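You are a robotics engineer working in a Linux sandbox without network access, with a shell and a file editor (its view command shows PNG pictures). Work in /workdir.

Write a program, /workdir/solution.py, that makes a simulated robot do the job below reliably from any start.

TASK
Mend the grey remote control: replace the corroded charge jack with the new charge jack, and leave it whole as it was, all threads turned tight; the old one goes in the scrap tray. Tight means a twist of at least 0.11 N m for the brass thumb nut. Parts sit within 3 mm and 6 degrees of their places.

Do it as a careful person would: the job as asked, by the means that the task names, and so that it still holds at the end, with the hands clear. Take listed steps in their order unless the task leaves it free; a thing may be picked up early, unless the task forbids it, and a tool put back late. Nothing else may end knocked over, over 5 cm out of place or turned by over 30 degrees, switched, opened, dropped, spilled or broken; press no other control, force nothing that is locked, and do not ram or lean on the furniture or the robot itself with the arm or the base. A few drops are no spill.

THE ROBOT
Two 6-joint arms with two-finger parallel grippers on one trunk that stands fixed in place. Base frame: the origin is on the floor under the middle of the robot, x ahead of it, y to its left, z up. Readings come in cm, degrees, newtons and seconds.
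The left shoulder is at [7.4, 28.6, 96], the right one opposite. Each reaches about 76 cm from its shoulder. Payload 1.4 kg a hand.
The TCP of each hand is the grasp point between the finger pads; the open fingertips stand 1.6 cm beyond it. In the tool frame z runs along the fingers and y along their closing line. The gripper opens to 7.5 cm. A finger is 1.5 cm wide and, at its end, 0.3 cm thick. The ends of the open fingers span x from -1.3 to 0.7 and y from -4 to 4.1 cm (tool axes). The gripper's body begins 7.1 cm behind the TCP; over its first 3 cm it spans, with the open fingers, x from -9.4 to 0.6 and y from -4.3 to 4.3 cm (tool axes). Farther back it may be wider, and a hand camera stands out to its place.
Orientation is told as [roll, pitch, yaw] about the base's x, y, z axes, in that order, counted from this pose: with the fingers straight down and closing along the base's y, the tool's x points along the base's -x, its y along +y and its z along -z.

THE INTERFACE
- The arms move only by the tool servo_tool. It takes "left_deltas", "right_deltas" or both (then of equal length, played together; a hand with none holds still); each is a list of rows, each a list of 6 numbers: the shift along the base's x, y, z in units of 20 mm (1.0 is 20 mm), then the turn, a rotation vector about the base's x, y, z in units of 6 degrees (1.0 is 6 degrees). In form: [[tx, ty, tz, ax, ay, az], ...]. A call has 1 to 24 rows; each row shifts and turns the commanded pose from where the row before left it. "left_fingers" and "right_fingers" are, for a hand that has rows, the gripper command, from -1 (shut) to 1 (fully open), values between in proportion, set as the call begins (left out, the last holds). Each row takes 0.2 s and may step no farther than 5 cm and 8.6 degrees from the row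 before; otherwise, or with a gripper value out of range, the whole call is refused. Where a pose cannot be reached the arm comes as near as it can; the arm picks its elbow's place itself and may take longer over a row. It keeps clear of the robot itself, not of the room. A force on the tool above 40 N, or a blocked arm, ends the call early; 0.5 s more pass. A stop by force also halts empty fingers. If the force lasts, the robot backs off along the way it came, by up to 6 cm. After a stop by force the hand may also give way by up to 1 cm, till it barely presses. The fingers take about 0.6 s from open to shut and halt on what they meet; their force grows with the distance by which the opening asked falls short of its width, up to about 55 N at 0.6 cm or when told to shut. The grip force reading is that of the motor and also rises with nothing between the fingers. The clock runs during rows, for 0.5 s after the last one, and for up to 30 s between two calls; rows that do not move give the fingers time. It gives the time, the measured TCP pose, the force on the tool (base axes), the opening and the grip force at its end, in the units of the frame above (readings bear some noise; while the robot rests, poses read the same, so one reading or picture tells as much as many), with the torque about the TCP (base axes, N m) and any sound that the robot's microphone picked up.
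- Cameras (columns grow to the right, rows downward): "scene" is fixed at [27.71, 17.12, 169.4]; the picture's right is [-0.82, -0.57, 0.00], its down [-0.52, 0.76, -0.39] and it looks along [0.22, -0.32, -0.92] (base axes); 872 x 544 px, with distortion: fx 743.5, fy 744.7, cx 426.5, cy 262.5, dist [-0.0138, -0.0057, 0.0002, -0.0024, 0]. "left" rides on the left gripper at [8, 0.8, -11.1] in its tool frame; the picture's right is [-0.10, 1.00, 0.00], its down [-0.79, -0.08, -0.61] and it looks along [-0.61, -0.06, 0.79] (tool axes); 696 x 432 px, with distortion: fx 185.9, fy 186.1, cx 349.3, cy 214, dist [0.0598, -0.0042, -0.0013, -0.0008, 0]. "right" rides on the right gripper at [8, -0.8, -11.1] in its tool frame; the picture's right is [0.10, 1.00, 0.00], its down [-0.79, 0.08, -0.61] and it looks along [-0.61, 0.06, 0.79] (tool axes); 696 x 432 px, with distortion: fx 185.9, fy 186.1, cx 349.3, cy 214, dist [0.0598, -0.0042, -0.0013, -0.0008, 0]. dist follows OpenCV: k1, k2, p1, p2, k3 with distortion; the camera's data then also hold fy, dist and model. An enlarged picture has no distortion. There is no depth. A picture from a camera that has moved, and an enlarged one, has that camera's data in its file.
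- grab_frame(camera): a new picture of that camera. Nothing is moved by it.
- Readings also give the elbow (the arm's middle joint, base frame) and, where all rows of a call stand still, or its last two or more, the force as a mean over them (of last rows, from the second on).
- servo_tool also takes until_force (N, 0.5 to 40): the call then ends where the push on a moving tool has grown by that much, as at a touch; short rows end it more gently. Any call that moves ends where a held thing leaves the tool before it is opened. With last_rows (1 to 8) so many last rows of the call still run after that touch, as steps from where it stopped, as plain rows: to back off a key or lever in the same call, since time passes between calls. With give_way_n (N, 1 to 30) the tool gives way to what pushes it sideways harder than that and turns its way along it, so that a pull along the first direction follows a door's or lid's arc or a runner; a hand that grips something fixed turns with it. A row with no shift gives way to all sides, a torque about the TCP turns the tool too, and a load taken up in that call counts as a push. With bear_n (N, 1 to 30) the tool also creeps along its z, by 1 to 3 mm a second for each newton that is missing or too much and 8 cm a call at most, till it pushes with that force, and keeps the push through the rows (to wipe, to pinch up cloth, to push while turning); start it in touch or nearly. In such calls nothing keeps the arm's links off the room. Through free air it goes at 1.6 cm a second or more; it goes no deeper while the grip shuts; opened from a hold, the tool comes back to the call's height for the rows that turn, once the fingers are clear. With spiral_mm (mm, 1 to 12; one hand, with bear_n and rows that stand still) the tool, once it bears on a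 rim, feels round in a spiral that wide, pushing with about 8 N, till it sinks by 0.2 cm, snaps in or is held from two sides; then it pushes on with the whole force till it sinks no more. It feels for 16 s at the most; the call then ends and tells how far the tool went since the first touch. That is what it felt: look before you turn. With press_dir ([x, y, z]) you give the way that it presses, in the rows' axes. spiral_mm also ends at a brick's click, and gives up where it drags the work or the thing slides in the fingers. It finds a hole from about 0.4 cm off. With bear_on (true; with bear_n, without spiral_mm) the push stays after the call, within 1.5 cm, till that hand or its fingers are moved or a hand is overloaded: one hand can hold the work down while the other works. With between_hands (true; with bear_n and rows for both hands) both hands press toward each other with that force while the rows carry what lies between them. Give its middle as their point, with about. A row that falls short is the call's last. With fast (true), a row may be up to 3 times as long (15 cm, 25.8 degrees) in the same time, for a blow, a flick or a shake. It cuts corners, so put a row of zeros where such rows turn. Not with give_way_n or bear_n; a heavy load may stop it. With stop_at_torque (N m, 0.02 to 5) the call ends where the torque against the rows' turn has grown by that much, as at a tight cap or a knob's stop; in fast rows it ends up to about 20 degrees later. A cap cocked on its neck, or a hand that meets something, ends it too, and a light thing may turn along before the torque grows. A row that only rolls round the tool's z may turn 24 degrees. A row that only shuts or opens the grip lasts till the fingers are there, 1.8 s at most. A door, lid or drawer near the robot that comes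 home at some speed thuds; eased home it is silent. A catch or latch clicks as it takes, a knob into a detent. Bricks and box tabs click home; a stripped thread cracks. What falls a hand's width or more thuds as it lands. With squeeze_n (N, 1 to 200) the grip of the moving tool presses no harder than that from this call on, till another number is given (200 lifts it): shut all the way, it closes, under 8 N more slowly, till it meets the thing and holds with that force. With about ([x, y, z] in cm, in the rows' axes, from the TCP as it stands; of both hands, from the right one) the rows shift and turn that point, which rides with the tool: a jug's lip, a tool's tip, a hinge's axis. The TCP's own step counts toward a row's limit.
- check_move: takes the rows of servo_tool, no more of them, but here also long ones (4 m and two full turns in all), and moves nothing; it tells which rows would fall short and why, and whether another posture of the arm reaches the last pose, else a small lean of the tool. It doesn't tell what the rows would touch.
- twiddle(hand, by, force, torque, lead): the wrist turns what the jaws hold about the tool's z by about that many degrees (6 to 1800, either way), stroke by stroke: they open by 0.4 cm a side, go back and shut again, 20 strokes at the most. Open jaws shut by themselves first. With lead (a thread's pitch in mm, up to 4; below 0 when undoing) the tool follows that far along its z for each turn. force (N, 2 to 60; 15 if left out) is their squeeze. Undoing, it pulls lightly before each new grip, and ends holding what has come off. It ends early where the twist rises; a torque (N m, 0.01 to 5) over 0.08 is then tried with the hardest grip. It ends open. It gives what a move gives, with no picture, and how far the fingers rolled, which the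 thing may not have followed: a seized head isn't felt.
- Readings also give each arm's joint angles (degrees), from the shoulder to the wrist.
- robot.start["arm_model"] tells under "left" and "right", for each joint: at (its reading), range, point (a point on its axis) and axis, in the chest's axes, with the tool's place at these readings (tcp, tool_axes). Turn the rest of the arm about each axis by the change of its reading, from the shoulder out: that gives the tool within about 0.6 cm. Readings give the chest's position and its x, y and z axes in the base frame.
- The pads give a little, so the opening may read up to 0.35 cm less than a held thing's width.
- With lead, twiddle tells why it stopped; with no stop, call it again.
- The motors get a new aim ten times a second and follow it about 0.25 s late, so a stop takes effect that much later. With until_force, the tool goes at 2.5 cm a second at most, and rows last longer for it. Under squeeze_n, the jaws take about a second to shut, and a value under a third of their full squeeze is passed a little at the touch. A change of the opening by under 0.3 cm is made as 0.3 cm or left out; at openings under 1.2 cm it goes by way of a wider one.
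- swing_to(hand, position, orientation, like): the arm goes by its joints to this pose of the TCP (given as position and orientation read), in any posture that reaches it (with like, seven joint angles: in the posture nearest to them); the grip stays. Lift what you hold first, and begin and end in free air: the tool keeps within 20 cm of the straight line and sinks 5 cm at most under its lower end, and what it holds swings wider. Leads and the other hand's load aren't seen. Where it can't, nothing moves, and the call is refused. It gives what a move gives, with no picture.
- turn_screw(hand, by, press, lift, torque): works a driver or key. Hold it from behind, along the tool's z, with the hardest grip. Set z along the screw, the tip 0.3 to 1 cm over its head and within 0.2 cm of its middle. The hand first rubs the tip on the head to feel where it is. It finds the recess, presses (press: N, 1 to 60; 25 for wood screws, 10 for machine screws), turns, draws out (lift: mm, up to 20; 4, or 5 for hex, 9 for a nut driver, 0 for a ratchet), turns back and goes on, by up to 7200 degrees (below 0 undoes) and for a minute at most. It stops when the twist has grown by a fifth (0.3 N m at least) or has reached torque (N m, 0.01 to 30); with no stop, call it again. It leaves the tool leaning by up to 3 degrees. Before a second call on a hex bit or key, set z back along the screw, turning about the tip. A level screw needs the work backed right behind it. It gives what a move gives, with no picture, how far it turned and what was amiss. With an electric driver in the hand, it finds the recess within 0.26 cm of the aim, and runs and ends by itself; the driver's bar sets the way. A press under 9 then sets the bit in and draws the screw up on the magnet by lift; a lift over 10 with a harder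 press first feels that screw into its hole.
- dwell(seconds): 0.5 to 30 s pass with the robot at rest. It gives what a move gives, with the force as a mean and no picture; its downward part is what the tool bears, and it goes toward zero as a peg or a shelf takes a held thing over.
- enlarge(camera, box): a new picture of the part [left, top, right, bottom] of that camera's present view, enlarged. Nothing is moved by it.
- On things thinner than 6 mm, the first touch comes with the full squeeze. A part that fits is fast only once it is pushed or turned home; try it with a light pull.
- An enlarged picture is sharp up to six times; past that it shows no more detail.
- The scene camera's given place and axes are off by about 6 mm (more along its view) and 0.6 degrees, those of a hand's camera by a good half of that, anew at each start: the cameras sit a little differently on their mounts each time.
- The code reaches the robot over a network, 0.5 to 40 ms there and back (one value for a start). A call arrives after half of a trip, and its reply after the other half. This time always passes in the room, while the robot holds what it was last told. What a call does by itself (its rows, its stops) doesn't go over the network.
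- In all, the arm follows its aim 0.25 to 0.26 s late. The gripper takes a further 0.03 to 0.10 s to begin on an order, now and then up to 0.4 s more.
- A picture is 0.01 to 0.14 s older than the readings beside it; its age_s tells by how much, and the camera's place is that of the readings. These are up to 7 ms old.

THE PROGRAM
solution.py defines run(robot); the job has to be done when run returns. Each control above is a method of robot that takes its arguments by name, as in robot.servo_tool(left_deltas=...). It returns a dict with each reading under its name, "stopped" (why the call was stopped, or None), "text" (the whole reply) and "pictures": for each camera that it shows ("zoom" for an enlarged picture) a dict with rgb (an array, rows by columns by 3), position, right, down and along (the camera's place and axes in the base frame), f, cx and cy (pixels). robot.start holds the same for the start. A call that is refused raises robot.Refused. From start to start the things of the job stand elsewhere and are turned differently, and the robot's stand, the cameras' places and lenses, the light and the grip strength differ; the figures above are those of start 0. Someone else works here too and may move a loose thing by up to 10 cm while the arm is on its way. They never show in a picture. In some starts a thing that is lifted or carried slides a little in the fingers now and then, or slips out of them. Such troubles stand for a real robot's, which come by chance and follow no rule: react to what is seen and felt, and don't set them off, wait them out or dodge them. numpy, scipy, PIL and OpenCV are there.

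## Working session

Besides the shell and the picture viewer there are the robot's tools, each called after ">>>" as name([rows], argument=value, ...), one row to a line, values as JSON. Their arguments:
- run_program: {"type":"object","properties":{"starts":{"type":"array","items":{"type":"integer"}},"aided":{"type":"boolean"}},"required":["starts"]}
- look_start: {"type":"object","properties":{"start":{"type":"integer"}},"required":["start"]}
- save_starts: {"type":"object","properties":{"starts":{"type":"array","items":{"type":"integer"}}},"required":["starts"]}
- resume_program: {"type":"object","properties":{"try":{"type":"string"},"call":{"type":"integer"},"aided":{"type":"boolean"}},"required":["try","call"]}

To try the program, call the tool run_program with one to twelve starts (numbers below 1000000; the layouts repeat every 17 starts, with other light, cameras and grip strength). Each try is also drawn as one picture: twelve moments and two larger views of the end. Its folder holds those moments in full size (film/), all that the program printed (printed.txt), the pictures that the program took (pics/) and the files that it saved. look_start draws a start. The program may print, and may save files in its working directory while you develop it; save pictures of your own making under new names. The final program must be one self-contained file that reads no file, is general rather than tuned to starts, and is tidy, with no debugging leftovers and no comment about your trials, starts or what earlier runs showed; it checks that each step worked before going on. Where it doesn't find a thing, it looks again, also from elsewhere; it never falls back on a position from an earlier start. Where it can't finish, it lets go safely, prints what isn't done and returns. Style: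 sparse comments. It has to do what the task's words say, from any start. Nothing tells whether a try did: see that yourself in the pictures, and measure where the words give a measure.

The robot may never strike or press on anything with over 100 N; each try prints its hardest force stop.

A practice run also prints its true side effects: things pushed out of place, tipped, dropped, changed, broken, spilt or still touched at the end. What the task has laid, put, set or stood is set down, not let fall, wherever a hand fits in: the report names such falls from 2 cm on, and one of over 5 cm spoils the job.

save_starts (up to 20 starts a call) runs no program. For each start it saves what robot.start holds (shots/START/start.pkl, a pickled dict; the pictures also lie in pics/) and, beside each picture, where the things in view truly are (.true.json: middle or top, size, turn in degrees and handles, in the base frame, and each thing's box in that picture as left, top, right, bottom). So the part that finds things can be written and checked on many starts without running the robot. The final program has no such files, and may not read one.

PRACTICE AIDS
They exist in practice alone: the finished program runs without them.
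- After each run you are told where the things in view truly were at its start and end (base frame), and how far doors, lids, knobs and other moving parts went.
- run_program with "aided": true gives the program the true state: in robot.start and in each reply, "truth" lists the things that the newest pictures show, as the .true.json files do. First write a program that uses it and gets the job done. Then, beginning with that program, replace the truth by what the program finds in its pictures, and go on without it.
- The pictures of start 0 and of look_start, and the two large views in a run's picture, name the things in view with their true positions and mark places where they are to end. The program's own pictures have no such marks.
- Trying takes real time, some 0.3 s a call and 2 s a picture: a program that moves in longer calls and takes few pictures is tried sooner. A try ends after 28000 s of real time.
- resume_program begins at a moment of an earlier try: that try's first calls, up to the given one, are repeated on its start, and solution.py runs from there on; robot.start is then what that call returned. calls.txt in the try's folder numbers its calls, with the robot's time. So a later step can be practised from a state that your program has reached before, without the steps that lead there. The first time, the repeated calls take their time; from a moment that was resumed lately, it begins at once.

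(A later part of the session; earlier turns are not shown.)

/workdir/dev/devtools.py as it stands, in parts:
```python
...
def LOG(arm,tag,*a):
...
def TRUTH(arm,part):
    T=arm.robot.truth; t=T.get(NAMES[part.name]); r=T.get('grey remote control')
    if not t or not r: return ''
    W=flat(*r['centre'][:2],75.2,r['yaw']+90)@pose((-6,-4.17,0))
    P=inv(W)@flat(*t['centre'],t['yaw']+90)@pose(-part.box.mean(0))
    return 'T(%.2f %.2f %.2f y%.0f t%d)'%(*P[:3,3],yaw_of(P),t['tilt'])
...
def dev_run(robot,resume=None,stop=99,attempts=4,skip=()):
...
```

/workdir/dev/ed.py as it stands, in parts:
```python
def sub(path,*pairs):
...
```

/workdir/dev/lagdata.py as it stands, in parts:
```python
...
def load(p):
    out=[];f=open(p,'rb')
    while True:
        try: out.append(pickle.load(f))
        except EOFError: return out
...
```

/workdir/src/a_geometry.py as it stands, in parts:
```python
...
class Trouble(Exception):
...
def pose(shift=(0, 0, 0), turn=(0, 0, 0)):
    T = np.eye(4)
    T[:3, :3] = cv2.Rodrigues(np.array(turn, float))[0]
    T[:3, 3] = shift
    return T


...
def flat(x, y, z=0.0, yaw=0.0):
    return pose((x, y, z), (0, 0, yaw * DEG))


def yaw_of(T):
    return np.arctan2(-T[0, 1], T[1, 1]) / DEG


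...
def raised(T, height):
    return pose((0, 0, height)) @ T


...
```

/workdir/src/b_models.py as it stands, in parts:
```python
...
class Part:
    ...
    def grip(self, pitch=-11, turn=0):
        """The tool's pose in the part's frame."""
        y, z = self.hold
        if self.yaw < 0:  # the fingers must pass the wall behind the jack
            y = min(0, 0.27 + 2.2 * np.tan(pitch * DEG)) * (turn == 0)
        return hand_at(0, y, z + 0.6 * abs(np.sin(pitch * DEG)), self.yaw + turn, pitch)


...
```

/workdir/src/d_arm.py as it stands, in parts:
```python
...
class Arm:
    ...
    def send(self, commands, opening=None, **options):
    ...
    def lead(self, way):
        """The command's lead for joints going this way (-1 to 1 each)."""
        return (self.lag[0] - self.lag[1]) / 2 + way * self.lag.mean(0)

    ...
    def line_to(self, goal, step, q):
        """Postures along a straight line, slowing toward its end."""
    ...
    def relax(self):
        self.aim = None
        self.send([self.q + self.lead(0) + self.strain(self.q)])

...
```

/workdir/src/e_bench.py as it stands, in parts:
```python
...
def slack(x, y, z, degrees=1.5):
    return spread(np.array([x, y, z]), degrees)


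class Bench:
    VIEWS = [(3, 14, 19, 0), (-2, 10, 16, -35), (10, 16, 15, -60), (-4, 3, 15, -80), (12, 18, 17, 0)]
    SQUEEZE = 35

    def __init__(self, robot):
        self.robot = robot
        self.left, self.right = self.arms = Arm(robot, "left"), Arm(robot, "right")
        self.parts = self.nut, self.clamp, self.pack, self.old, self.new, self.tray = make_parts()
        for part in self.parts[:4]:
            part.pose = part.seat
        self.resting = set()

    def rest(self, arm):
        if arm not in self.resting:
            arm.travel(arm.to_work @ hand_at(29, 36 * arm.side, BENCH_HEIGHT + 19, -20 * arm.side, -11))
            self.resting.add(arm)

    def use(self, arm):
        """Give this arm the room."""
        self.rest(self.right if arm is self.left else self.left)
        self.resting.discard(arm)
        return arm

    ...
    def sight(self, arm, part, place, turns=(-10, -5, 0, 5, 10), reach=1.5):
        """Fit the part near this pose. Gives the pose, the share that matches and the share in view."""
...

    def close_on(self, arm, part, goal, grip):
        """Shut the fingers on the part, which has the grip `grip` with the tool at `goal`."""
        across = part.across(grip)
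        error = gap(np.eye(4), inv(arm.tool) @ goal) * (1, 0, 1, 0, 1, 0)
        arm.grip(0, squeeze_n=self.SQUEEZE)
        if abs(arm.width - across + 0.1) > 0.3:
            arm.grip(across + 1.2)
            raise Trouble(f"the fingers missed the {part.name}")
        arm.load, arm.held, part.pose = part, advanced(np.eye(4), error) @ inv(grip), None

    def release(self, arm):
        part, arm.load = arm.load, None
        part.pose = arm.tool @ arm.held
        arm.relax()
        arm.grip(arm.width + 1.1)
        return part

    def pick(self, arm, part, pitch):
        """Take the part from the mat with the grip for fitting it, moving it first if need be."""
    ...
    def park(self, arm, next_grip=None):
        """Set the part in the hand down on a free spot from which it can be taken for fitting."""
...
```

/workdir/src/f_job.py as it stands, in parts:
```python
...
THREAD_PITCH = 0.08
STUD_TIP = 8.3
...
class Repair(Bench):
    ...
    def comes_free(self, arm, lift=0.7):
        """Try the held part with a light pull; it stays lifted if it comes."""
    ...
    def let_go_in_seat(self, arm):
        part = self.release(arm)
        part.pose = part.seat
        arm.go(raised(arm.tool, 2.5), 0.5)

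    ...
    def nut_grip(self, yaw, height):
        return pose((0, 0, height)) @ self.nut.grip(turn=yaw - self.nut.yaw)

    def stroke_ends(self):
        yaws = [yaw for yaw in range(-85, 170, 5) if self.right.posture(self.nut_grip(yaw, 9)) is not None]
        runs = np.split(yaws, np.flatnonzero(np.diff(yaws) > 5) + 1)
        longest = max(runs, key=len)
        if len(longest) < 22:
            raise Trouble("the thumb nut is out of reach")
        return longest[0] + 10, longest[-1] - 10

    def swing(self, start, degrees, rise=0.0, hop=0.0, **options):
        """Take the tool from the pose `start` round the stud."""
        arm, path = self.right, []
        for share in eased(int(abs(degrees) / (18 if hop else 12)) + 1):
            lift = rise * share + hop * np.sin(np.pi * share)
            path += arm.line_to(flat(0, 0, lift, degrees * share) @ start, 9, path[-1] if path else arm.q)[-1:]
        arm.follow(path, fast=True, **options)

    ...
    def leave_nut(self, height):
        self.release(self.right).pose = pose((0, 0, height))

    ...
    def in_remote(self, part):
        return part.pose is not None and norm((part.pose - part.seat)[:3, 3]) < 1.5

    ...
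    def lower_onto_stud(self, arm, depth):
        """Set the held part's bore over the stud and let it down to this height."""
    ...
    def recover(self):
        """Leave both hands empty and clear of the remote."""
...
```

```bash
cd /workdir && cat src/f_job.py; cat dev/devtools.py dev/lib.py dev/ed.py dev/show.py; sed -n 150,260p runs/030_start2/log.txt | cut -c1-200
```

```text
# ---------------------------------------------------------------- the repair

THREAD_PITCH = 0.08
STUD_TIP = 8.3
TIGHT = 0.27  # N m as the wrist reads it; the margin over 0.11 covers the joints' friction


class Repair(Bench):

    def grip_in_seat(self, arm, part, tolerance):
        grip = part.grip(self.seat_pitch(arm, part))
        goal = part.seat @ grip
        over = raised(goal, max(1.8, 7 - apply(goal, TIPS)[2]))
        self.use(arm).travel(raised(over, 1.5), opening=part.size[0] + 1.1)
        if not arm.fix():
            raise Trouble("the remote control is not where it was")
        arm.go(over, 0.5)
        arm.align(over, slack(0.15, 0.2, 0.3))
        arm.go(goal, 0.4)
        arm.align(goal, tolerance)
        self.close_on(arm, part, goal, grip)

    def comes_free(self, arm, lift=0.7):
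        """Try the held part with a light pull; it stays lifted if it comes."""
        arm.fix()
        start = arm.tool
        arm.go(raised(start, lift), 0.25)
        arm.fix()
        free = arm.tool[2, 3] - start[2, 3] > 0.45 * lift
        if not free:
            arm.relax()
        return free

    def let_go_in_seat(self, arm):
        part = self.release(arm)
        part.pose = part.seat
        arm.go(raised(arm.tool, 2.5), 0.5)

    def seated(self, arm, part):
        arm.fix()
        place, share, _ = self.sight(arm, part, part.seat, reach=0.8)
        return share > 0.55 and (abs(gap(place, part.seat)) < slack(0.25, 0.25, 0.25, 4)).all()

    # The thumb nut.

    def nut_grip(self, yaw, height):
        return pose((0, 0, height)) @ self.nut.grip(turn=yaw - self.nut.yaw)

    def stroke_ends(self):
        yaws = [yaw for yaw in range(-85, 170, 5) if self.right.posture(self.nut_grip(yaw, 9)) is not None]
        runs = np.split(yaws, np.flatnonzero(np.diff(yaws) > 5) + 1)
        longest = max(runs, key=len)
        if len(longest) < 22:
            raise Trouble("the thumb nut is out of reach")
        return longest[0] + 10, longest[-1] - 10

    def swing(self, start, degrees, rise=0.0, hop=0.0, **options):
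        """Take the tool from the pose `start` round the stud."""
        arm, path = self.right, []
        for share in eased(int(abs(degrees) / (18 if hop else 12)) + 1):
            lift = rise * share + hop * np.sin(np.pi * share)
            path += arm.line_to(flat(0, 0, lift, degrees * share) @ start, 9, path[-1] if path else arm.q)[-1:]
        arm.follow(path, fast=True, **options)

    def grip_nut(self, yaw):
        """Come to the nut on its stud with this yaw and take it."""
        arm, nut = self.use(self.right), self.nut
        goal = self.nut_grip(yaw, nut.pose[2, 3])
        if norm(apply(arm.tool, TIPS) - apply(goal, TIPS)) < 0.8:
            now = yaw_of(arm.tool)
            self.swing(self.nut_grip(now, nut.pose[2, 3]), yaw - now, hop=0.5, learn=True)
        else:
            arm.travel(raised(goal, 3.5), opening=3)
            arm.align(raised(goal, 1.8), slack(0.15, 0.15, 0.3))
            arm.go(goal, 0.5)
        arm.fix()
        arm.settle(goal, slack(0.1, 0.1, 0.12))
        self.close_on(arm, nut, goal, nut.grip())
        return goal

    def leave_nut(self, height):
        self.release(self.right).pose = pose((0, 0, height))

    def take_nut_off(self):
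        arm, nut = self.right, self.nut
        if not self.in_remote(nut):
            return self.find(nut)
        low, high = self.stroke_ends()
        for _ in range(int(12 * 360 / (high - low))):
            rise = THREAD_PITCH * (high - low) / 360
            height = min(nut.pose[2, 3] + rise, STUD_TIP - 0.4)
            self.swing(self.grip_nut(low), high - low, rise, squeeze_n=60)
            LOG(arm, "undone", TRUTH(arm, nut))
            if self.comes_free(arm):
                arm.go(raised(arm.tool, 1), 0.4)
                return self.park(arm)
            self.leave_nut(height)
        raise Trouble("the thumb nut does not come off")

    def feels_tight(self, start):
        """Turn on in small steps with a hard grip for as long as the nut resists."""
        arm, easy = self.right, 0
        arm.grip(0, squeeze_n=200)
        q = arm.q
        for degrees in range(3, 40, 3):
            ahead = arm.line_to(flat(0, 0, 0, -degrees) @ start, 9, q)[-1]
            way, q = np.clip((ahead - q) / (0.3 * DEG), -1, 1) * (0, 0, 0, 1, 1, 1), ahead
            arm.send([q + arm.lead(way)] * 2)
            LOG(arm, "twist", degrees, arm.torque, (q - arm.q)[5] / DEG, arm.heard)
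            easy = easy + 1 if arm.torque[2] < 0.08 else 0
            if easy == 3 or arm.torque[2] > TIGHT:
                break
        return arm.torque[2] > TIGHT

    def put_nut_on(self):
        arm, nut = self.right, self.nut
        low, high = self.stroke_ends()
        stroke = high - low - 35
        if not self.in_remote(nut):
            self.pick(arm, nut, -11)
            arm.held = arm.held @ flat(0, 0, 0, yaw_of(inv(arm.held)) - high)
            self.lower_onto_stud(arm, STUD_TIP - 0.5)
            self.swing(pose((0, 0, STUD_TIP - 0.5)) @ inv(arm.held), -stroke, force=(0, 0, -2))
            self.leave_nut(STUD_TIP - 0.55)
        for _ in range(int(12 * 360 / stroke)):
            height = max(nut.pose[2, 3] - THREAD_PITCH * stroke / 360, nut.seat[2, 3])
            self.SQUEEZE = 12  # so light that the fingers slip before the thread is strained
            self.swing(self.grip_nut(high), -stroke, force=(0, 0, -1))
            tight = height < nut.seat[2, 3] + 0.2 and self.feels_tight(arm.tool)
            LOG(arm, "done", TRUTH(arm, nut))
            self.leave_nut(height)
            if tight:
                return arm.go(raised(arm.tool, 2.5), 0.5)
        raise Trouble("the thumb nut does not come tight")

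    # The clamp and the pack.

    def in_remote(self, part):
        return part.pose is not None and norm((part.pose - part.seat)[:3, 3]) < 1.5

    def lift_out(self, part):
        if not self.in_remote(part):
            return self.find(part)
        arm = self.right
        self.grip_in_seat(arm, part, slack(0.1, 0.2, 0.1))
        if not any(self.comes_free(arm, lift) for lift in (1.0, 1.5, 2.0)):
            self.let_go_in_seat(arm)
            raise Trouble(f"the {part.name} does not lift")
        arm.go(raised(part.seat, 2.6) @ inv(arm.held), 0.4)
        self.park(arm)

    def lower_onto_stud(self, arm, depth):
        """Set the held part's bore over the stud and let it down to this height."""
        at = lambda z: pose((0, 0, z)) @ inv(arm.held)
        arm.travel(at(STUD_TIP + 1.5))
        for _ in range(5):
            arm.fix()
            self.check_load(arm)
            bore = arm.held[:3, 3]
            arm.go(at(STUD_TIP + 0.3), 0.4)
            arm.align(at(STUD_TIP + 0.2), slack(0.07, 0.07, 0.13, 1.2), bore)
            arm.go(at(STUD_TIP - 0.65), 0.2)
            arm.fix()
            LOG(arm, "onstud", arm.tool @ arm.held, TRUTH(arm, arm.load))
            x, y, z = apply(arm.tool, bore)
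            if z < STUD_TIP - 0.3 and np.hypot(x, y) < 0.25:
                return
            arm.go(at(STUD_TIP + 0.8), 0.4)
        raise Trouble(f"the {arm.load.name} does not go onto the stud")

    def put_clamp_on(self):
        arm, clamp = self.right, self.clamp
        self.pick(arm, clamp, self.seat_pitch(arm, clamp))
        self.lower_onto_stud(arm, 0)
        at = lambda z, yaw=0: clamp.seat @ flat(0, 0, z, yaw) @ inv(arm.held)
        for yaw in (0, 3, -3, 6, -6):
            arm.drive([(at(0.7, yaw), (0, 0, -1), 5)])
            arm.fix()
            LOG(arm, "onpin", arm.tool @ arm.held, TRUTH(arm, clamp))
            if (arm.tool @ arm.held)[2, 3] < clamp.seat[2, 3] + 0.9:
                break
        else:
            raise Trouble("the pack clamp does not go onto its pin")
        arm.drive([(at(-0.3), (0, 0, -2), 6)])
        self.let_go_in_seat(arm)
        if not self.seated(arm, clamp):
            raise Trouble("the pack clamp is not seated")

    def put_pack_in(self):
        """One end and one edge go in first and are pushed into the bay's corner."""
        arm, pack = self.right, self.pack
        self.pick(arm, pack, self.seat_pitch(arm, pack))
        at = lambda x, y, z, dip, roll: pack.seat @ pose((x, y, z), (-dip * DEG, -roll * DEG, 0)) @ inv(arm.held)
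        arm.travel(at(0, 0, 3.5, 0, 0))
        arm.fix()
        self.check_load(arm)
        arm.go(at(0.1, -0.3, 2, 4, 0), 0.5)
        arm.align(at(0, -0.3, 1.7, 4, 0), slack(0.08, 0.12, 0.15, 1))
        arm.drive([(at(0, -0.3, 1.0, 4, 0), (0, 0, 0), 4), (at(0, 0.2, 0.95, 4, 0), (0, 1.5, 0), 4)])
        arm.fix()  # LOG
        LOG(arm, "wall", arm.tool @ arm.held, TRUTH(arm, pack))
        for side in (0, 1, -1, 2, -2):
            arm.drive([(at(0.15 * side, 0.1, 0.2, 0, 0), (1.2 * side, 0.7, -3), 8)])
            arm.fix()
            LOG(arm, "bay", arm.tool @ arm.held, TRUTH(arm, pack))
            if (arm.tool @ arm.held)[2, 3] < pack.seat[2, 3] + 0.5:
                break
        else:
            raise Trouble("the battery pack does not go into its bay")
        arm.drive([(at(0, 0, -0.3, 0, 0), (0, 0, -8), 6), (at(0, 0, -0.3, 0, 0), (0, 0, 0), 3)])
        self.let_go_in_seat(arm)
        if not self.seated(arm, pack):
            raise Trouble("the battery pack is not seated")

    # The jacks.

    def pull_jack(self, jack):
        """The left hand pulls while the right one holds the remote down by the clamp's post."""
        left, right = self.arms
        self.grip_in_seat(left, jack, slack(0.1, 0.1, 0.12))
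        press = pose((0.4, 1.6, 6.3), (27 * DEG, 0, 0)) @ hand_at(0, 0, 0, 0, -11)
        corner, force = (0.55, 0, 1.55), np.array([0, 8, -22])
        self.resting.discard(right)
        right.travel(pose((0, -4, 5.5)) @ press, opening=0)
        right.fix()
        right.go(raised(press, 2.8))
        right.align(raised(press, 2.8), slack(0.2, 0.2, 0.3, 2))
        right.go(press, 0.4)
        right.drive([(press, force, 8)], corner)
        start = left.tool
        left.grip(0, squeeze_n=200)
        upward = left.straight_pull()
        for pull in range(4, 37, 2):
            left.drive([(start, pull * upward, 3)])
            if "pop" in left.heard or left.tool[2, 3] > start[2, 3] + 0.9:
                break
        left.go(pose((0, -0.2, max(1.2, left.tool[2, 3] - start[2, 3]))) @ start, 0.5)
        right.drive([(press, 0 * force, 8)], corner)
        right.go(raised(press, 3))
        right.go(pose((0, -5, 5.5)) @ press)
        left.fix()
        if left.tool[2, 3] < start[2, 3] + 0.7:
            raise Trouble(f"the {jack.name} does not come out")

    def scrap_old_jack(self):
        arm, old, tray = self.left, self.old, self.tray
        self.find(tray)
        if self.in_remote(old):
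            self.pull_jack(old)
        else:
            self.pick(arm, old, -11)
        options = []
        for yaw, lean in itertools.product(range(-60, 181, 20), (0, 8, 16, 24)):
            goal = arm.leant(flat(*tray.pose[:2, 3], 0.4 + lean / 50, yaw) @ inv(arm.held), lean)
            options.append((abs(yaw) / 200 + lean / 10, 2.6, arm, goal))
        goal, before = self.choose(options, tray)[2], tray.pose
        self.use(arm).travel(raised(goal, 3))
        self.check(arm, tray)
        self.set_down(arm, pose((*(tray.pose - before)[:2, 3], 0)) @ goal)

    def put_new_jack_in(self):
        """The jack is leant, slid into its seat's corner, levelled and pressed home."""
        arm, jack = self.left, self.new
        self.pick(arm, jack, self.seat_pitch(arm, jack))
        at = lambda x, y, z, roll: jack.seat @ pose((x, y, z), (0, -roll * DEG, 0)) @ inv(arm.held)
        arm.travel(at(0.2, -0.4, 3.8, 0))
        arm.fix()
        self.check_load(arm)
        arm.align(at(0.2, -0.4, 3.1, 0), slack(0.2, 0.15, 0.25))
        arm.go(at(0.3, -0.25, 1, 7), 0.4)
        arm.align(at(0.3, -0.25, 1, 7), slack(0.1, 0.1, 0.2), arm.held[:3, 3])
        LOG(arm, "hover", arm.tool @ arm.held, TRUTH(arm, jack))
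        point = (0, 0, 2)
        arm.drive([(at(0.3, 0.1, 0.9, 7), (0, 1, 0), 3), (at(0.3, 0.1, 0.15, 7), (0, 1, 0), 4)], point)
        arm.drive([(at(0, 0.1, 0.1 - push / 10, 7), (-push, 1, 0), 4) for push in (1, 2, 3)], point)
        arm.drive([(at(0, 0, -0.3, 0), (-1, 0.5, -1), 6)], point)
        arm.fix()
        LOG(arm, "in", arm.tool @ arm.held, TRUTH(arm, jack))
        start = arm.tool
        arm.grip(0, squeeze_n=200)
        arm.relax()
        for push in range(6, 36, 3):
            arm.drive([(start, (0, 0, -push), 2)], point)
            if "snap" in arm.heard:
                break
        else:
            raise Trouble("the new jack does not snap home")
        arm.drive([(start, (0, 0, 0), 5)], point)
        self.let_go_in_seat(arm)

    # Running the steps.

    def recover(self):
        """Leave both hands empty and clear of the remote."""
        for arm in self.arms:
            arm.relax()
            if arm.load and arm.width < arm.load.size[0] - 0.5:
                arm.load = None
        for arm in self.arms:
            if arm.load:
                self.park(self.use(arm))

    def steps(self):
        return [("find the remote control", self.get_bearings),
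                ("take the thumb nut off", self.take_nut_off),
                ("lift the pack clamp off", lambda: self.lift_out(self.clamp)),
                ("lift the battery pack out", lambda: self.lift_out(self.pack)),
                ("put the corroded jack in the scrap tray", self.scrap_old_jack),
                ("fit the new jack", self.put_new_jack_in),
                ("put the battery pack back", self.put_pack_in),
                ("put the pack clamp back", self.put_clamp_on),
                ("screw the thumb nut tight", self.put_nut_on)]
# development-only helpers, exec'd after the src files
import pickle, time
np.set_printoptions(precision=2, suppress=True, linewidth=220)
class Counted:
    def __init__(s,robot,n=0): s.r=robot; s.n=n; s.start=robot.start; s.Refused=robot.Refused; s.truth={}; s.see(robot.start)
    def see(s,r):
        for t in r.get('truth') or []:
            if 'centre' in t: s.truth[t['name']]=t
    def __getattr__(s,k):
        f=getattr(s.r,k)
        def g(**kw):
            s.n+=1; r=f(**kw); s.see(r); return r
        return g
def LOG(arm,tag,*a):
    out=[]
    if tag=='DATA':
        T,J=arm.chain.forward(arm.q)
        pickle.dump(dict(n=getattr(arm.robot,'n',0),h=arm.name,a=a,q=arm.q,T=T,J=J,w=arm.width,sq=arm.squeeze,F=arm.force,M=arm.torque),DATAF); DATAF.flush(); return
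    for i,v in enumerate(a):
        if isinstance(v,Shot): keep_shot(arm,v,tag); continue
        if i==0 and isinstance(v,np.ndarray) and v.shape==(6,): v=v/spread(1,1)
        if isinstance(v,np.ndarray) and v.shape==(4,4): v=np.r_[v[:3,3],Rotation.from_matrix(v[:3,:3]).as_euler('xyz',degrees=True)]
        out.append('['+' '.join('%.2f'%x for x in v.ravel())+']' if isinstance(v,np.ndarray) else '%.2f'%v if isinstance(v,float) else str(v))
    print(getattr(arm.robot,'n',''),arm.name[0],tag,*out,file=LOGF,flush=True)
LOGF=open('log.txt','a'); DATAF=open('data.pkl','ab')
def save_state(robot,*arms,**extra):
    d=dict(arms={a.name:{k:(v.__dict__ if k in('chain','wide') else v) for k,v in a.__dict__.items() if k not in('robot','reply','load')} for a in arms},extra=extra)
    pickle.dump(d,open(f'state{robot.n}.pkl','wb')); print('state',robot.n)
def load_state(robot,path):
    d=pickle.load(open(path,'rb')); out=[]
    for n,s in d['arms'].items():
        a=Arm.__new__(Arm); a.__dict__.update(s); a.robot=robot; a.load=None
        for k,c in (('chain',Chain),('wide',Shot)): o=c.__new__(c); o.__dict__.update(s[k]); setattr(a,k,o)
        a.aim=None; a.chain.neutral=np.array([25,35,80,60,90,0])*DEG; out.append(a)
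    r=robot.dwell(seconds=0.5)
    for a in out: a.note(r)
    return (*out,d['extra'])
KEPT=[]
def keep(arm,shot,tag=''):
    KEPT.append(dict(n=arm.robot.n,tag=tag,h=arm.name,pic=dict(rgb=shot.rgb.astype(np.uint8),f=shot.f,cx=shot.centre[0],cy=shot.centre[1],free=shot.clear>0),tool=arm.tool,mount=arm.mount,w=arm.width))
    pickle.dump(KEPT,open('kept.pkl','wb'))
def snap(arm,pts,tag=''): keep(arm,arm.zoom(apply(inv(arm.tool),pts)),tag)
def brief(r): return ' | '.join(l for l in r['text'].split('\n') if not any(k in l for k in ('elbow','chest','joint angles','position','orientation')))
NAMES={'thumb nut':'brass thumb nut','pack clamp':'red pack clamp','battery pack':'yellow battery pack','corroded jack':'corroded charge jack','new jack':'new charge jack','scrap tray':'scrap tray'}
def TRUTH(arm,part):
    T=arm.robot.truth; t=T.get(NAMES[part.name]); r=T.get('grey remote control')
    if not t or not r: return ''
    W=flat(*r['centre'][:2],75.2,r['yaw']+90)@pose((-6,-4.17,0))
    P=inv(W)@flat(*t['centre'],t['yaw']+90)@pose(-part.box.mean(0))
    return 'T(%.2f %.2f %.2f y%.0f t%d)'%(*P[:3,3],yaw_of(P),t['tilt'])
def save_job(job,index):
    rb=job.robot; job.robot=None
    for a in job.arms: a.robot=None; a.reply=None
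    pickle.dump((job,index),open(f'job{rb.n}.pkl','wb'))
    job.robot=rb
    for a in job.arms: a.robot=rb
def load_job(robot,path):
    job,index=pickle.load(open(path,'rb')); job.robot=robot; r=robot.dwell(seconds=0.5)
    for a in job.arms: a.robot=robot; a.note(r)
    for p,n in zip(job.parts,make_parts()): p.__dict__.update(dict(n.__dict__,pose=p.pose))
    return job,index
def dev_run(robot,resume=None,stop=99,attempts=4,skip=()):
    import traceback,os
    robot=Counted(robot,int(resume.split('job')[-1][:-4]) if resume else 0); t0=time.time()
    job,first=load_job(robot,'/workdir/runs/'+resume) if resume else (Repair(robot),0)
    out=[]
    try:
        for i,(title,step) in enumerate(job.steps()):
            if i<first or i>stop or i in skip: continue
            save_job(job,i); print('=====',i,title,robot.n,file=LOGF); out.append(f'{i}@{robot.n}')
            for k in range(attempts):
                try:
                    if k: job.recover()
                    step(); break
                except Trouble as e: out.append(f'[{robot.n} {e}]'); print('TROUBLE',e,file=LOGF); save_job(job,i)
            else: out.append('GAVE UP'); break
    except Exception: out.append(traceback.format_exc()[-900:])
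    print(*out,'real %.0fs'%(time.time()-t0))

def keep_shot(arm,s,tag):
    d=dict(jpg=cv2.imencode('.jpg',s.rgb.astype(np.uint8),[1,95,cv2.IMWRITE_JPEG_SAMPLING_FACTOR,cv2.IMWRITE_JPEG_SAMPLING_FACTOR_444])[1],clear=cv2.imencode('.png',s.clear)[1],f=s.f,centre=s.centre,tool=arm.tool,mount=arm.mount,w=arm.width,held=arm.held,tag=tag,n=arm.robot.n,h=arm.name,last=getattr(s,'last',None))
    pickle.dump(d,SHOTF); SHOTF.flush()
SHOTF=open('shots.pkl','ab')
_match=Shot.match
def _m(s,view,edges,*a,**k):
    r=_match(s,view,edges,*a,**k); s.last=dict(view=view,edges=edges.astype(np.float32) if len(edges)!=len(REMOTE_EDGES) else None,a=a,r=r,uv=s.visible(carried(view@r[0],edges))[1].astype(np.float32)); return r
Shot.match=_m
import glob
for _f in sorted(glob.glob('/workdir/src/*.py'))+['/workdir/dev/devtools.py']:
    exec(compile(open(_f).read(),_f,'exec'))
def sub(path,*pairs):
    p='/workdir/src/'+path if '/' not in path else path; s=open(p).read()
    for a,b in zip(pairs[::2],pairs[1::2]):
        if isinstance(a,tuple):
            i=s.index(a[0]); j=s.index(a[1],i+1) if a[1] else len(s); s=s[:i]+b+s[j:]
        else:
            assert s.count(a)==1,(s.count(a),a); s=s.replace(a,b)
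    open(p,'w').write(s)
# show.py RUN selector(python expr on n,tag,h) cols scale
import sys,glob; sys.path.insert(0,'/workdir/dev')
from mfit import *
def shots(run):
    f=open(glob.glob(f'/workdir/runs/{run}*/shots.pkl')[0],'rb')
    while True:
        try: yield pickle.load(f)
        except Exception: return
def toshot(d):
    s=Shot(dict(rgb=cv2.imdecode(d['jpg'],1),f=d['f'],cx=d['centre'][0],cy=d['centre'][1],position=(0,0,0),right=(1,0,0),down=(0,1,0),along=(0,0,1))); s.clear=cv2.imdecode(d['clear'],0); s.view=inv(d['tool']@d['mount']); return s
def draw(d,marks=True):
    im=np.ascontiguousarray((255*(cv2.imdecode(d['jpg'],1)/255)**.75).astype(np.uint8)[...,::-1])
    if d['last'] and marks:
        for u in d['last']['uv']: cv2.circle(im,(int(round(u[0])),int(round(u[1]))),1,(0,255,0),-1)
    cv2.putText(im,'%d %s %s %s'%(d['n'],d['h'][0],d['tag'],'%.2f'%d['last']['r'][1] if d['last'] else ''),(4,22),0,.8,(0,255,255),2); return im
if __name__=='__main__':
    D=[d for r in sys.argv[1].split(',') for d in shots(r) if eval(sys.argv[2],dict(d,share=d['last']['r'][1] if d['last'] else 0))]; print(len(D),[d['n'] for d in D])
    sheet([draw(d) for d in D[:24]],int(sys.argv[3]),sc=float(sys.argv[4]))
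511 r grip 1.70 10.30
513 r grip 1.63 53.00
514 r twist 3 [0.06 0.10 0.06] 0.28 
515 r twist 6 [0.02 0.08 0.05] 0.09 
516 r twist 9 [0.01 0.12 0.05] -0.26 
516 r done T(0.00 -0.03 7.40 y171 t0)
518 r grip 2.70 0.10
520 r fix [-0.05 0.00 0.02 -0.06 0.02 0.02] 0.79 304
521 r nudge [-0.05 -0.03 -0.12 0.04 0.19 -0.02] [0.00 0.18 0.00 0.26 0.00 0.00] [-0.00 -0.03 0.06 0.17 0.03 -0.04]
522 r grip 1.70 9.80
524 r grip 1.63 54.60
525 r twist 3 [0.04 0.12 0.07] 0.28 
526 r twist 6 [-0.03 0.18 0.05] 0.07 
527 r twist 9 [-0.05 0.21 0.05] 0.29 
527 r done T(0.00 -0.03 7.40 y-6 t0)
529 r grip 2.74 0.00
531 r fix [0.03 0.01 0.01 -0.03 0.00 -0.03] 0.79 299
532 r grip 1.70 13.40
534 r grip 1.63 54.40
535 r twist 3 [0.08 0.09 0.07] -0.11 
536 r twist 6 [-0.03 0.15 0.09] 0.10 
537 r twist 9 [-0.02 0.16 0.10] 0.12 
538 r twist 12 [-0.02 0.16 0.09] -0.44 
539 r twist 15 [0.03 0.20 0.07] -0.19 
540 r twist 18 [0.02 0.17 0.06] 0.27 
541 r twist 21 [0.00 0.21 0.05] -0.16 
541 r done T(0.00 -0.03 7.30 y162 t0)
543 r grip 2.74 0.10
545 r fix [0.02 0.05 -0.01 0.05 0.03 0.10] 0.77 292
546 r nudge [0.07 0.00 0.07 0.04 0.02 -0.13] [0.00 0.00 0.00 -0.28 0.13 0.00] [-0.02 -0.03 0.03 -0.20 -0.03 0.02]
547 r grip 1.63 11.40
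549 r grip 1.59 57.90
550 r twist 3 [0.24 -0.04 0.31] 1.25 
550 r done T(0.00 -0.03 7.30 y88 t0)
552 r grip 2.70 0.10
553 r go [0.07 0.07 -0.07 0.23 -0.38 -0.04]
```

```bash
cd /workdir; ls runs/030_start2 | head -30; cat runs/030_start2/printed.txt | tail -40
```

```text
calls.txt
data.pkl
film
film.png
job341.pkl
job376.pkl
job407.pkl
job410.pkl
log.txt
pics
printed.txt
shots.pkl
solution.py
6@341 7@376 8@407 [410 the thumb nut has moved] real 432s
```

```bash
cd /workdir && cat > /tmp/e1.py <<'EOF'
import sys; sys.path.insert(0,'/workdir/dev')
from ed import sub
sub('e_bench.py',
'    SQUEEZE = 35\n','',
'def close_on(self, arm, part, goal, grip):','def close_on(self, arm, part, goal, grip, squeeze=35):',
'arm.grip(0, squeeze_n=self.SQUEEZE)','arm.grip(0, squeeze_n=squeeze)')
sub('f_job.py',
('STUD_TIP = 8.3','class Repair'),'''THREAD_END, STUD_TIP = 7.8, 8.3
TIGHT = 0.22  # N m over the wrist's own drag; twice what is asked, as the reading is rough


''',
'''        goal = part.seat @ grip
        over =''','''        goal = part.pose @ grip
        over =''',
('    def let_go_in_seat','    # The thumb nut.'),'''    def let_go_in_seat(self, arm):
        self.release(arm)
        arm.go(raised(arm.tool, 2.5), 0.5)

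    def seated(self, arm, part):
        arm.fix()
        place, share, _ = self.sight(arm, part, part.seat, reach=0.8)
        part.pose = place if share > 0.55 else None
        return share > 0.55 and (abs(gap(place, part.seat)) < slack(0.25, 0.25, 0.25, 4)).all()

''',
'def grip_nut(self, yaw):','def grip_nut(self, yaw, squeeze):',
'self.close_on(arm, nut, goal, nut.grip())','self.close_on(arm, nut, goal, nut.grip(), squeeze)',
'''            height = min(nut.pose[2, 3] + rise, STUD_TIP - 0.4)
            self.swing(self.grip_nut(low), high - low, rise, squeeze_n=60)
            LOG(arm, "undone", TRUTH(arm, nut))
            if self.comes_free(arm):''','''            height = min(nut.pose[2, 3] + rise, THREAD_END)
            self.swing(self.grip_nut(low, 50), high - low, rise)
            LOG(arm, "undone", height, TRUTH(arm, nut))
            if height > THREAD_END - 0.1 and self.comes_free(arm):''',
('    def feels_tight','    # The clamp and the pack.'),'''    def twists(self):
        """Turn on round the stud in small steps, giving the twist read after each."""
        arm = self.right
        start, q = arm.tool, arm.q
        for degrees in range(3, 40, 3):
            ahead = arm.line_to(flat(0, 0, 0, -degrees) @ start, 9, q)[-1]
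            way, q = np.clip((ahead - q) / (0.3 * DEG), -1, 1) * (0, 0, 0, 1, 1, 1), ahead
            arm.send([q + arm.lead(way)] * 2)
            LOG(arm, "twist", degrees, arm.torque, (q - arm.q)[5] / DEG, arm.heard)
            yield arm.torque[2]

    def feels_tight(self, drag):
        """Turn on with a hard grip for as long as the nut resists."""
        self.right.grip(0, squeeze_n=200)
        easy = 0
        for twist in self.twists():
            easy = easy + 1 if twist < drag + 0.05 else 0
            if easy == 3 or twist > drag + TIGHT:
                break
        return twist > drag + TIGHT

    def put_nut_on(self):
        arm, nut = self.right, self.nut
        low, high = self.stroke_ends()
        stroke, drag = high - low - 35, None
        if not self.in_remote(nut):
            self.pick(arm, nut, -11)
            arm.held = arm.held @ flat(0, 0, 0, yaw_of(inv(arm.held)) - high)
            self.lower_onto_stud(arm)
            self.swing(pose((0, 0, THREAD_END)) @ inv(arm.held), -stroke, force=(0, 0, -2))
            self.leave_nut(THREAD_END - 0.05)
        for _ in range(int(12 * 360 / stroke)):
            height = max(nut.pose[2, 3] - THREAD_PITCH * stroke / 360, nut.seat[2, 3])
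            # With so light a grip the fingers slip before the thread is strained.
            self.swing(self.grip_nut(high, 12), -stroke, force=(0, 0, -1))
            tight = drag is not None and height < nut.seat[2, 3] + 0.1 and self.feels_tight(drag)
            LOG(arm, "done", height, TRUTH(arm, nut))
            self.leave_nut(height)
            if drag is None:
                drag = max(0, np.median([*itertools.islice(self.twists(), 3)]))
            if tight:
                break
        else:
            raise Trouble("the thumb nut does not come tight")
        arm.go(raised(arm.tool, 2.5), 0.5)
        arm.go(self.nut_grip(high - 30, STUD_TIP + 1.5))
        if not self.seated(arm, nut):
            raise Trouble("the thumb nut is not down on the clamp")

''',
'''    def lower_onto_stud(self, arm, depth):
        """Set the held part's bore over the stud and let it down to this height."""''','''    def lower_onto_stud(self, arm):
        """Set the held part's bore over the stud and let it down past the tip."""''',
'self.lower_onto_stud(arm, 0)','self.lower_onto_stud(arm)',
('    def recover','    def steps'),'''    def recover(self):
        """Leave both hands empty."""
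        for arm in self.arms:
            arm.relax()
            if arm.load and arm.width < arm.load.size[0] - 0.5:
                arm.load = None
        for arm in self.arms:
            if arm.load:
                self.use(arm)
                if norm((arm.tool @ arm.held - arm.load.seat)[:3, 3]) < 1.5 and not self.comes_free(arm, 1.2):
                    self.let_go_in_seat(arm)
                else:
                    self.park(arm)

    def withdraw(self):
        for arm in self.arms:
            self.rest(arm)

''',
'''                ("screw the thumb nut tight", self.put_nut_on)]
''','''                ("screw the thumb nut tight", self.put_nut_on),
                ("take the hands away", self.withdraw)]

    def attempt(self, title, step, tries=5):
        for again in range(tries):
            try:
                if again:
                    self.recover()
                step()
                return True
            except (Trouble, self.robot.Refused) as trouble:
                print(f"While trying to {title}: {trouble}")
        return False


def run(robot):
    job = Repair(robot)
    steps = job.steps()
    for index, step in enumerate(steps):
        if not job.attempt(*step):
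            job.attempt("let go", job.recover, 2)
            job.attempt(*steps[-1], 2)
            print("Not done: " + "; ".join(title for title, _ in steps[index:]))
            return
    print("The new jack is in, the remote control is whole again, and the old jack is in the scrap tray.")
''')
EOF
python /tmp/e1.py && cat > dev/build.py <<'EOF'
import glob,re
out=[]
for f in sorted(glob.glob('/workdir/src/*.py')):
    for l in open(f).read().rstrip('\n').split('\n'):
        if l.strip().startswith('LOG(') or l.rstrip().endswith('# LOG'): continue
        out.append(l)
    out+=['','']
s=re.sub(r'\n{4,}','\n\n\n','\n'.join(out).rstrip('\n')+'\n')
assert 'LOG' not in s and 'TRUTH' not in s
compile(s,'solution.py','exec')
open('/workdir/solution.py','w').write(s); print(len(s.split('\n')),'lines; longest',max(map(len,s.split('\n'))))
EOF
cat > dev/drv.sh <<'EOF'
#!/bin/bash
# drv.sh "args of dev_run"
cat > /workdir/solution.py <<EOT
import sys; sys.path.insert(0,'/workdir/dev')
from lib import *
def run(robot): dev_run(robot,$1)
EOT
EOF
chmod +x dev/drv.sh; cat solution.py; python dev/build.py; python -m pyflakes solution.py 2>&1 | head; dev/drv.sh "attempts=3"
```

```text
import sys; sys.path.insert(0,'/workdir/dev')
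from lib import *
def run(robot):
    dev_run(robot,'029_start2/job340.pkl',attempts=2)
1353 lines; longest 121
python3.13: No module named pyflakes
```

>>> run_program(starts=[0,1,5], aided=true)

```text
start 0: the program ran to its end; ended at 369 s after 248 calls; force stops 0; side effects: none; picture: runs/031_start0/film.png
truly, at the start (base frame, cm): yellow battery pack middle [46.9, -7.0, 81.5], turned -90.0 degrees; red pack clamp middle [46.9, -13.3, 82.4], turned -90.0 degrees; new charge jack middle [43.1, 4.7, 75.9], turned 171.0 degrees; brass thumb nut middle [46.9, -15.4, 83.2], turned -90.0 degrees; scrap tray top [53.6, 10.2, 75.6], turned 58.0 degrees; grey remote control middle [52.9, -11.2, 79.4], turned -90.0 degrees; repair board middle [52.5, -13.2, 76.2], turned -90.0 degrees; scrap tray middle [53.6, 10.2, 76.1], turned 58.0 degrees
truly, at the end (base frame, cm): yellow battery pack middle [45.4, -7.4, 82.3], turned -89.0 degrees; red pack clamp middle [47.2, -31.0, 76.1], turned -90.0 degrees; new charge jack middle [43.1, 4.7, 75.9], turned 171.0 degrees; brass thumb nut middle [40.8, -31.0, 75.9], turned 37.0 degrees; scrap tray top [53.6, 10.2, 75.6], turned 58.0 degrees; grey remote control middle [51.5, -11.5, 79.7], turned -89.0 degrees; repair board middle [52.5, -13.2, 76.2], turned -90.0 degrees; scrap tray middle [53.6, 10.2, 76.1], turned 58.0 degrees; repair leaflet middle [79.4, -8.0, 87.3], turned -88.0 degrees; brown carton right bottom flap middle [60.2, 44.5, 74.4], turned to -0.0 degrees (shut 90.0, open 0.0); brown carton back bottom flap middle [59.8, 47.5, 75.1], turned to 0.0 degrees (shut 90.0, open 0.0)
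truly, parts that move: brown carton right bottom flap turns from 90 (shut) to 0 (open) degrees: -0 at the start, -0 to -0 on the way, -0 at the end; brown carton back bottom flap turns from 90 (shut) to 0 (open) degrees: 0 at the start, 0 to 0 on the way, 0 at the end; brown carton right wall turns from 90 (shut) to 0 (open) degrees: 2 at the start, 2 to 2 on the way, 2 at the end
0@0 1@17 2@137 3@159 [192 the battery pack does not lift] [216 the battery pack does not lift] [248 the battery pack does not lift] GAVE UP real 453s

start 1: the program ran to its end; ended at 867 s after 544 calls; force stops 0; side effects: none; picture: runs/031_start1/film.png
truly, at the start (base frame, cm): yellow battery pack middle [31.9, 2.9, 81.5], turned -90.0 degrees; red pack clamp middle [31.9, -3.3, 82.4], turned -90.0 degrees; new charge jack middle [33.0, 15.9, 75.9], turned 126.0 degrees; brass thumb nut middle [31.9, -5.4, 83.2], turned -90.0 degrees; scrap tray top [23.2, 15.8, 75.6], turned -174.0 degrees; grey remote control middle [37.9, -1.2, 79.4], turned -90.0 degrees; scrap tray middle [23.2, 15.8, 76.1], turned -174.0 degrees; repair board middle [37.5, -3.2, 76.2], turned -90.0 degrees; red tape gun middle [57.4, 35.9, 76.9], turned 2.0 degrees
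truly, at the end (base frame, cm): yellow battery pack middle [31.9, 2.9, 81.5], turned -90.0 degrees; red pack clamp middle [31.9, -3.4, 82.4], turned -90.0 degrees; new charge jack middle [31.9, 6.9, 79.2], turned -90.0 degrees; brass thumb nut middle [31.8, -5.4, 83.2], turned 5.0 degrees; corroded charge jack middle [23.2, 15.6, 76.3], turned -90.0 degrees; scrap tray top [23.2, 15.8, 75.6], turned -174.0 degrees; grey remote control middle [37.9, -1.3, 79.4], turned -90.0 degrees; scrap tray middle [23.2, 15.8, 76.1], turned -174.0 degrees; repair board middle [37.5, -3.2, 76.2], turned -90.0 degrees; red tape gun middle [57.4, 35.9, 76.9], turned 2.0 degrees; repair leaflet middle [69.0, -1.9, 87.3], turned -78.0 degrees; orange t-shirt middle [55.7, -47.6, 77.7], its own corners (two of the hem, then the upper outer ends) [[57.7, -53.1, 74.3], [54.0, -47.7, 74.1], [57.5, -38.4, 74.1], [60.7, -45.5, 74.1]], the middle of its top edge [57.4, -43.7, 79.3], 17% lying open; brown carton right bottom flap middle [45.3, 54.5, 74.4], turned to -0.0 degrees (shut 90.0, open 0.0); blue lead middle [52.5, -64.5, 74.3]; brown carton right wall middle [53.0, 54.5, 74.4], turned to 2.0 degrees (shut 90.0, open 0.0)
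truly, parts that move: brown carton right bottom flap turns from 90 (shut) to 0 (open) degrees: -0 at the start, -0 to -0 on the way, -0 at the end; brown carton back bottom flap turns from 90 (shut) to 0 (open) degrees: 0 at the start, 0 to 0 on the way, 0 at the end; brown carton right wall turns from 90 (shut) to 0 (open) degrees: 2 at the start, 2 to 2 on the way, 2 at the end; brown carton back wall turns from 90 (shut) to 0 (open) degrees: 178 at the start, 178 to 178 on the way, 178 at the end; brown carton right top flap turns from 90 (shut) to 0 (open) degrees: -0 at the start, -0 to -0 on the way, -0 at the end; brown carton back top flap turns from 90 (shut) to 0 (open) degrees: 0 at the start, 0 to 0 on the way, 0 at the end
0@0 1@15 2@118 3@138 4@174 5@216 6@272 7@305 8@334 [463 the thumb nut is not down on the clamp] [504 the thumb nut was not found] [544 the thumb nut was not found] GAVE UP real 1022s

start 5: the program ran to its end; ended at 966 s after 619 calls; force stops 0; side effects: none; picture: runs/031_start5/film.png
truly, at the start (base frame, cm): yellow battery pack middle [46.9, -7.0, 81.5], turned -90.0 degrees; red pack clamp middle [46.9, -13.3, 82.4], turned -90.0 degrees; new charge jack middle [41.2, -3.4, 75.9], turned -146.0 degrees; brass thumb nut middle [46.9, -15.4, 83.2], turned -90.0 degrees; scrap tray top [54.9, 10.0, 75.6], turned -103.0 degrees; grey remote control middle [52.9, -11.2, 79.4], turned -90.0 degrees; repair board middle [52.5, -13.2, 76.2], turned -90.0 degrees; scrap tray middle [54.9, 10.0, 76.1], turned -103.0 degrees
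truly, at the end (base frame, cm): yellow battery pack middle [46.8, -7.2, 81.5], turned -90.0 degrees; red pack clamp middle [46.7, -13.5, 82.4], turned -90.0 degrees; new charge jack middle [46.8, -3.3, 79.2], turned -90.0 degrees; brass thumb nut middle [46.7, -15.6, 83.2], turned -11.0 degrees; corroded charge jack middle [54.9, 9.4, 76.3], turned -70.0 degrees; scrap tray top [54.9, 10.0, 75.6], turned -103.0 degrees; brown carton right bottom flap middle [60.2, 44.5, 74.4], turned to -0.0 degrees (shut 90.0, open 0.0); brown carton back bottom flap middle [59.8, 47.5, 75.1], turned to 0.0 degrees (shut 90.0, open 0.0); grey remote control middle [52.8, -11.4, 79.4], turned -90.0 degrees; repair board middle [52.4, -13.2, 76.2], turned -90.0 degrees; scrap tray middle [54.9, 10.0, 76.1], turned -103.0 degrees; brown carton right wall middle [68.0, 44.5, 74.4], turned to 2.0 degrees (shut 90.0, open 0.0); brown carton back wall middle [68.0, 47.5, 75.1], turned to 178.0 degrees (shut 90.0, open 0.0); brown carton front bottom flap middle [59.8, 61.5, 74.2], turned to 0.0 degrees (shut 90.0, open 0.0); brown carton left bottom flap middle [60.2, 64.5, 74.8], turned to 0.0 degrees (shut 90.0, open 0.0)
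truly, parts that move: brown carton right bottom flap turns from 90 (shut) to 0 (open) degrees: -0 at the start, -0 to -0 on the way, -0 at the end; brown carton back bottom flap turns from 90 (shut) to 0 (open) degrees: 0 at the start, 0 to 0 on the way, 0 at the end; brown carton right wall turns from 90 (shut) to 0 (open) degrees: 2 at the start, 2 to 2 on the way, 2 at the end; brown carton front bottom flap turns from 90 (shut) to 0 (open) degrees: 0 at the start, 0 to 0 on the way, 0 at the end; brown carton back wall turns from 90 (shut) to 0 (open) degrees: 178 at the start, 178 to 178 on the way, 178 at the end; brown carton left bottom flap turns from 90 (shut) to 0 (open) degrees: 0 at the start, 0 to 0 on the way, 0 at the end; brown carton right top flap turns from 90 (shut) to 0 (open) degrees: -0 at the start, -0 to -0 on the way, -0 at the end; brown carton back top flap turns from 90 (shut) to 0 (open) degrees: 0 at the start, 0 to 0 on the way, 0 at the end
0@0 1@29 2@134 3@158 4@191 5@244 6@312 [364 the battery pack does not go into its bay] [389 the right arm stopped: stopped in row 10 (right hand): the held thing left the tool; the commanded pose is now the measured one] 7@434 8@464 9@618 real 1170s
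```

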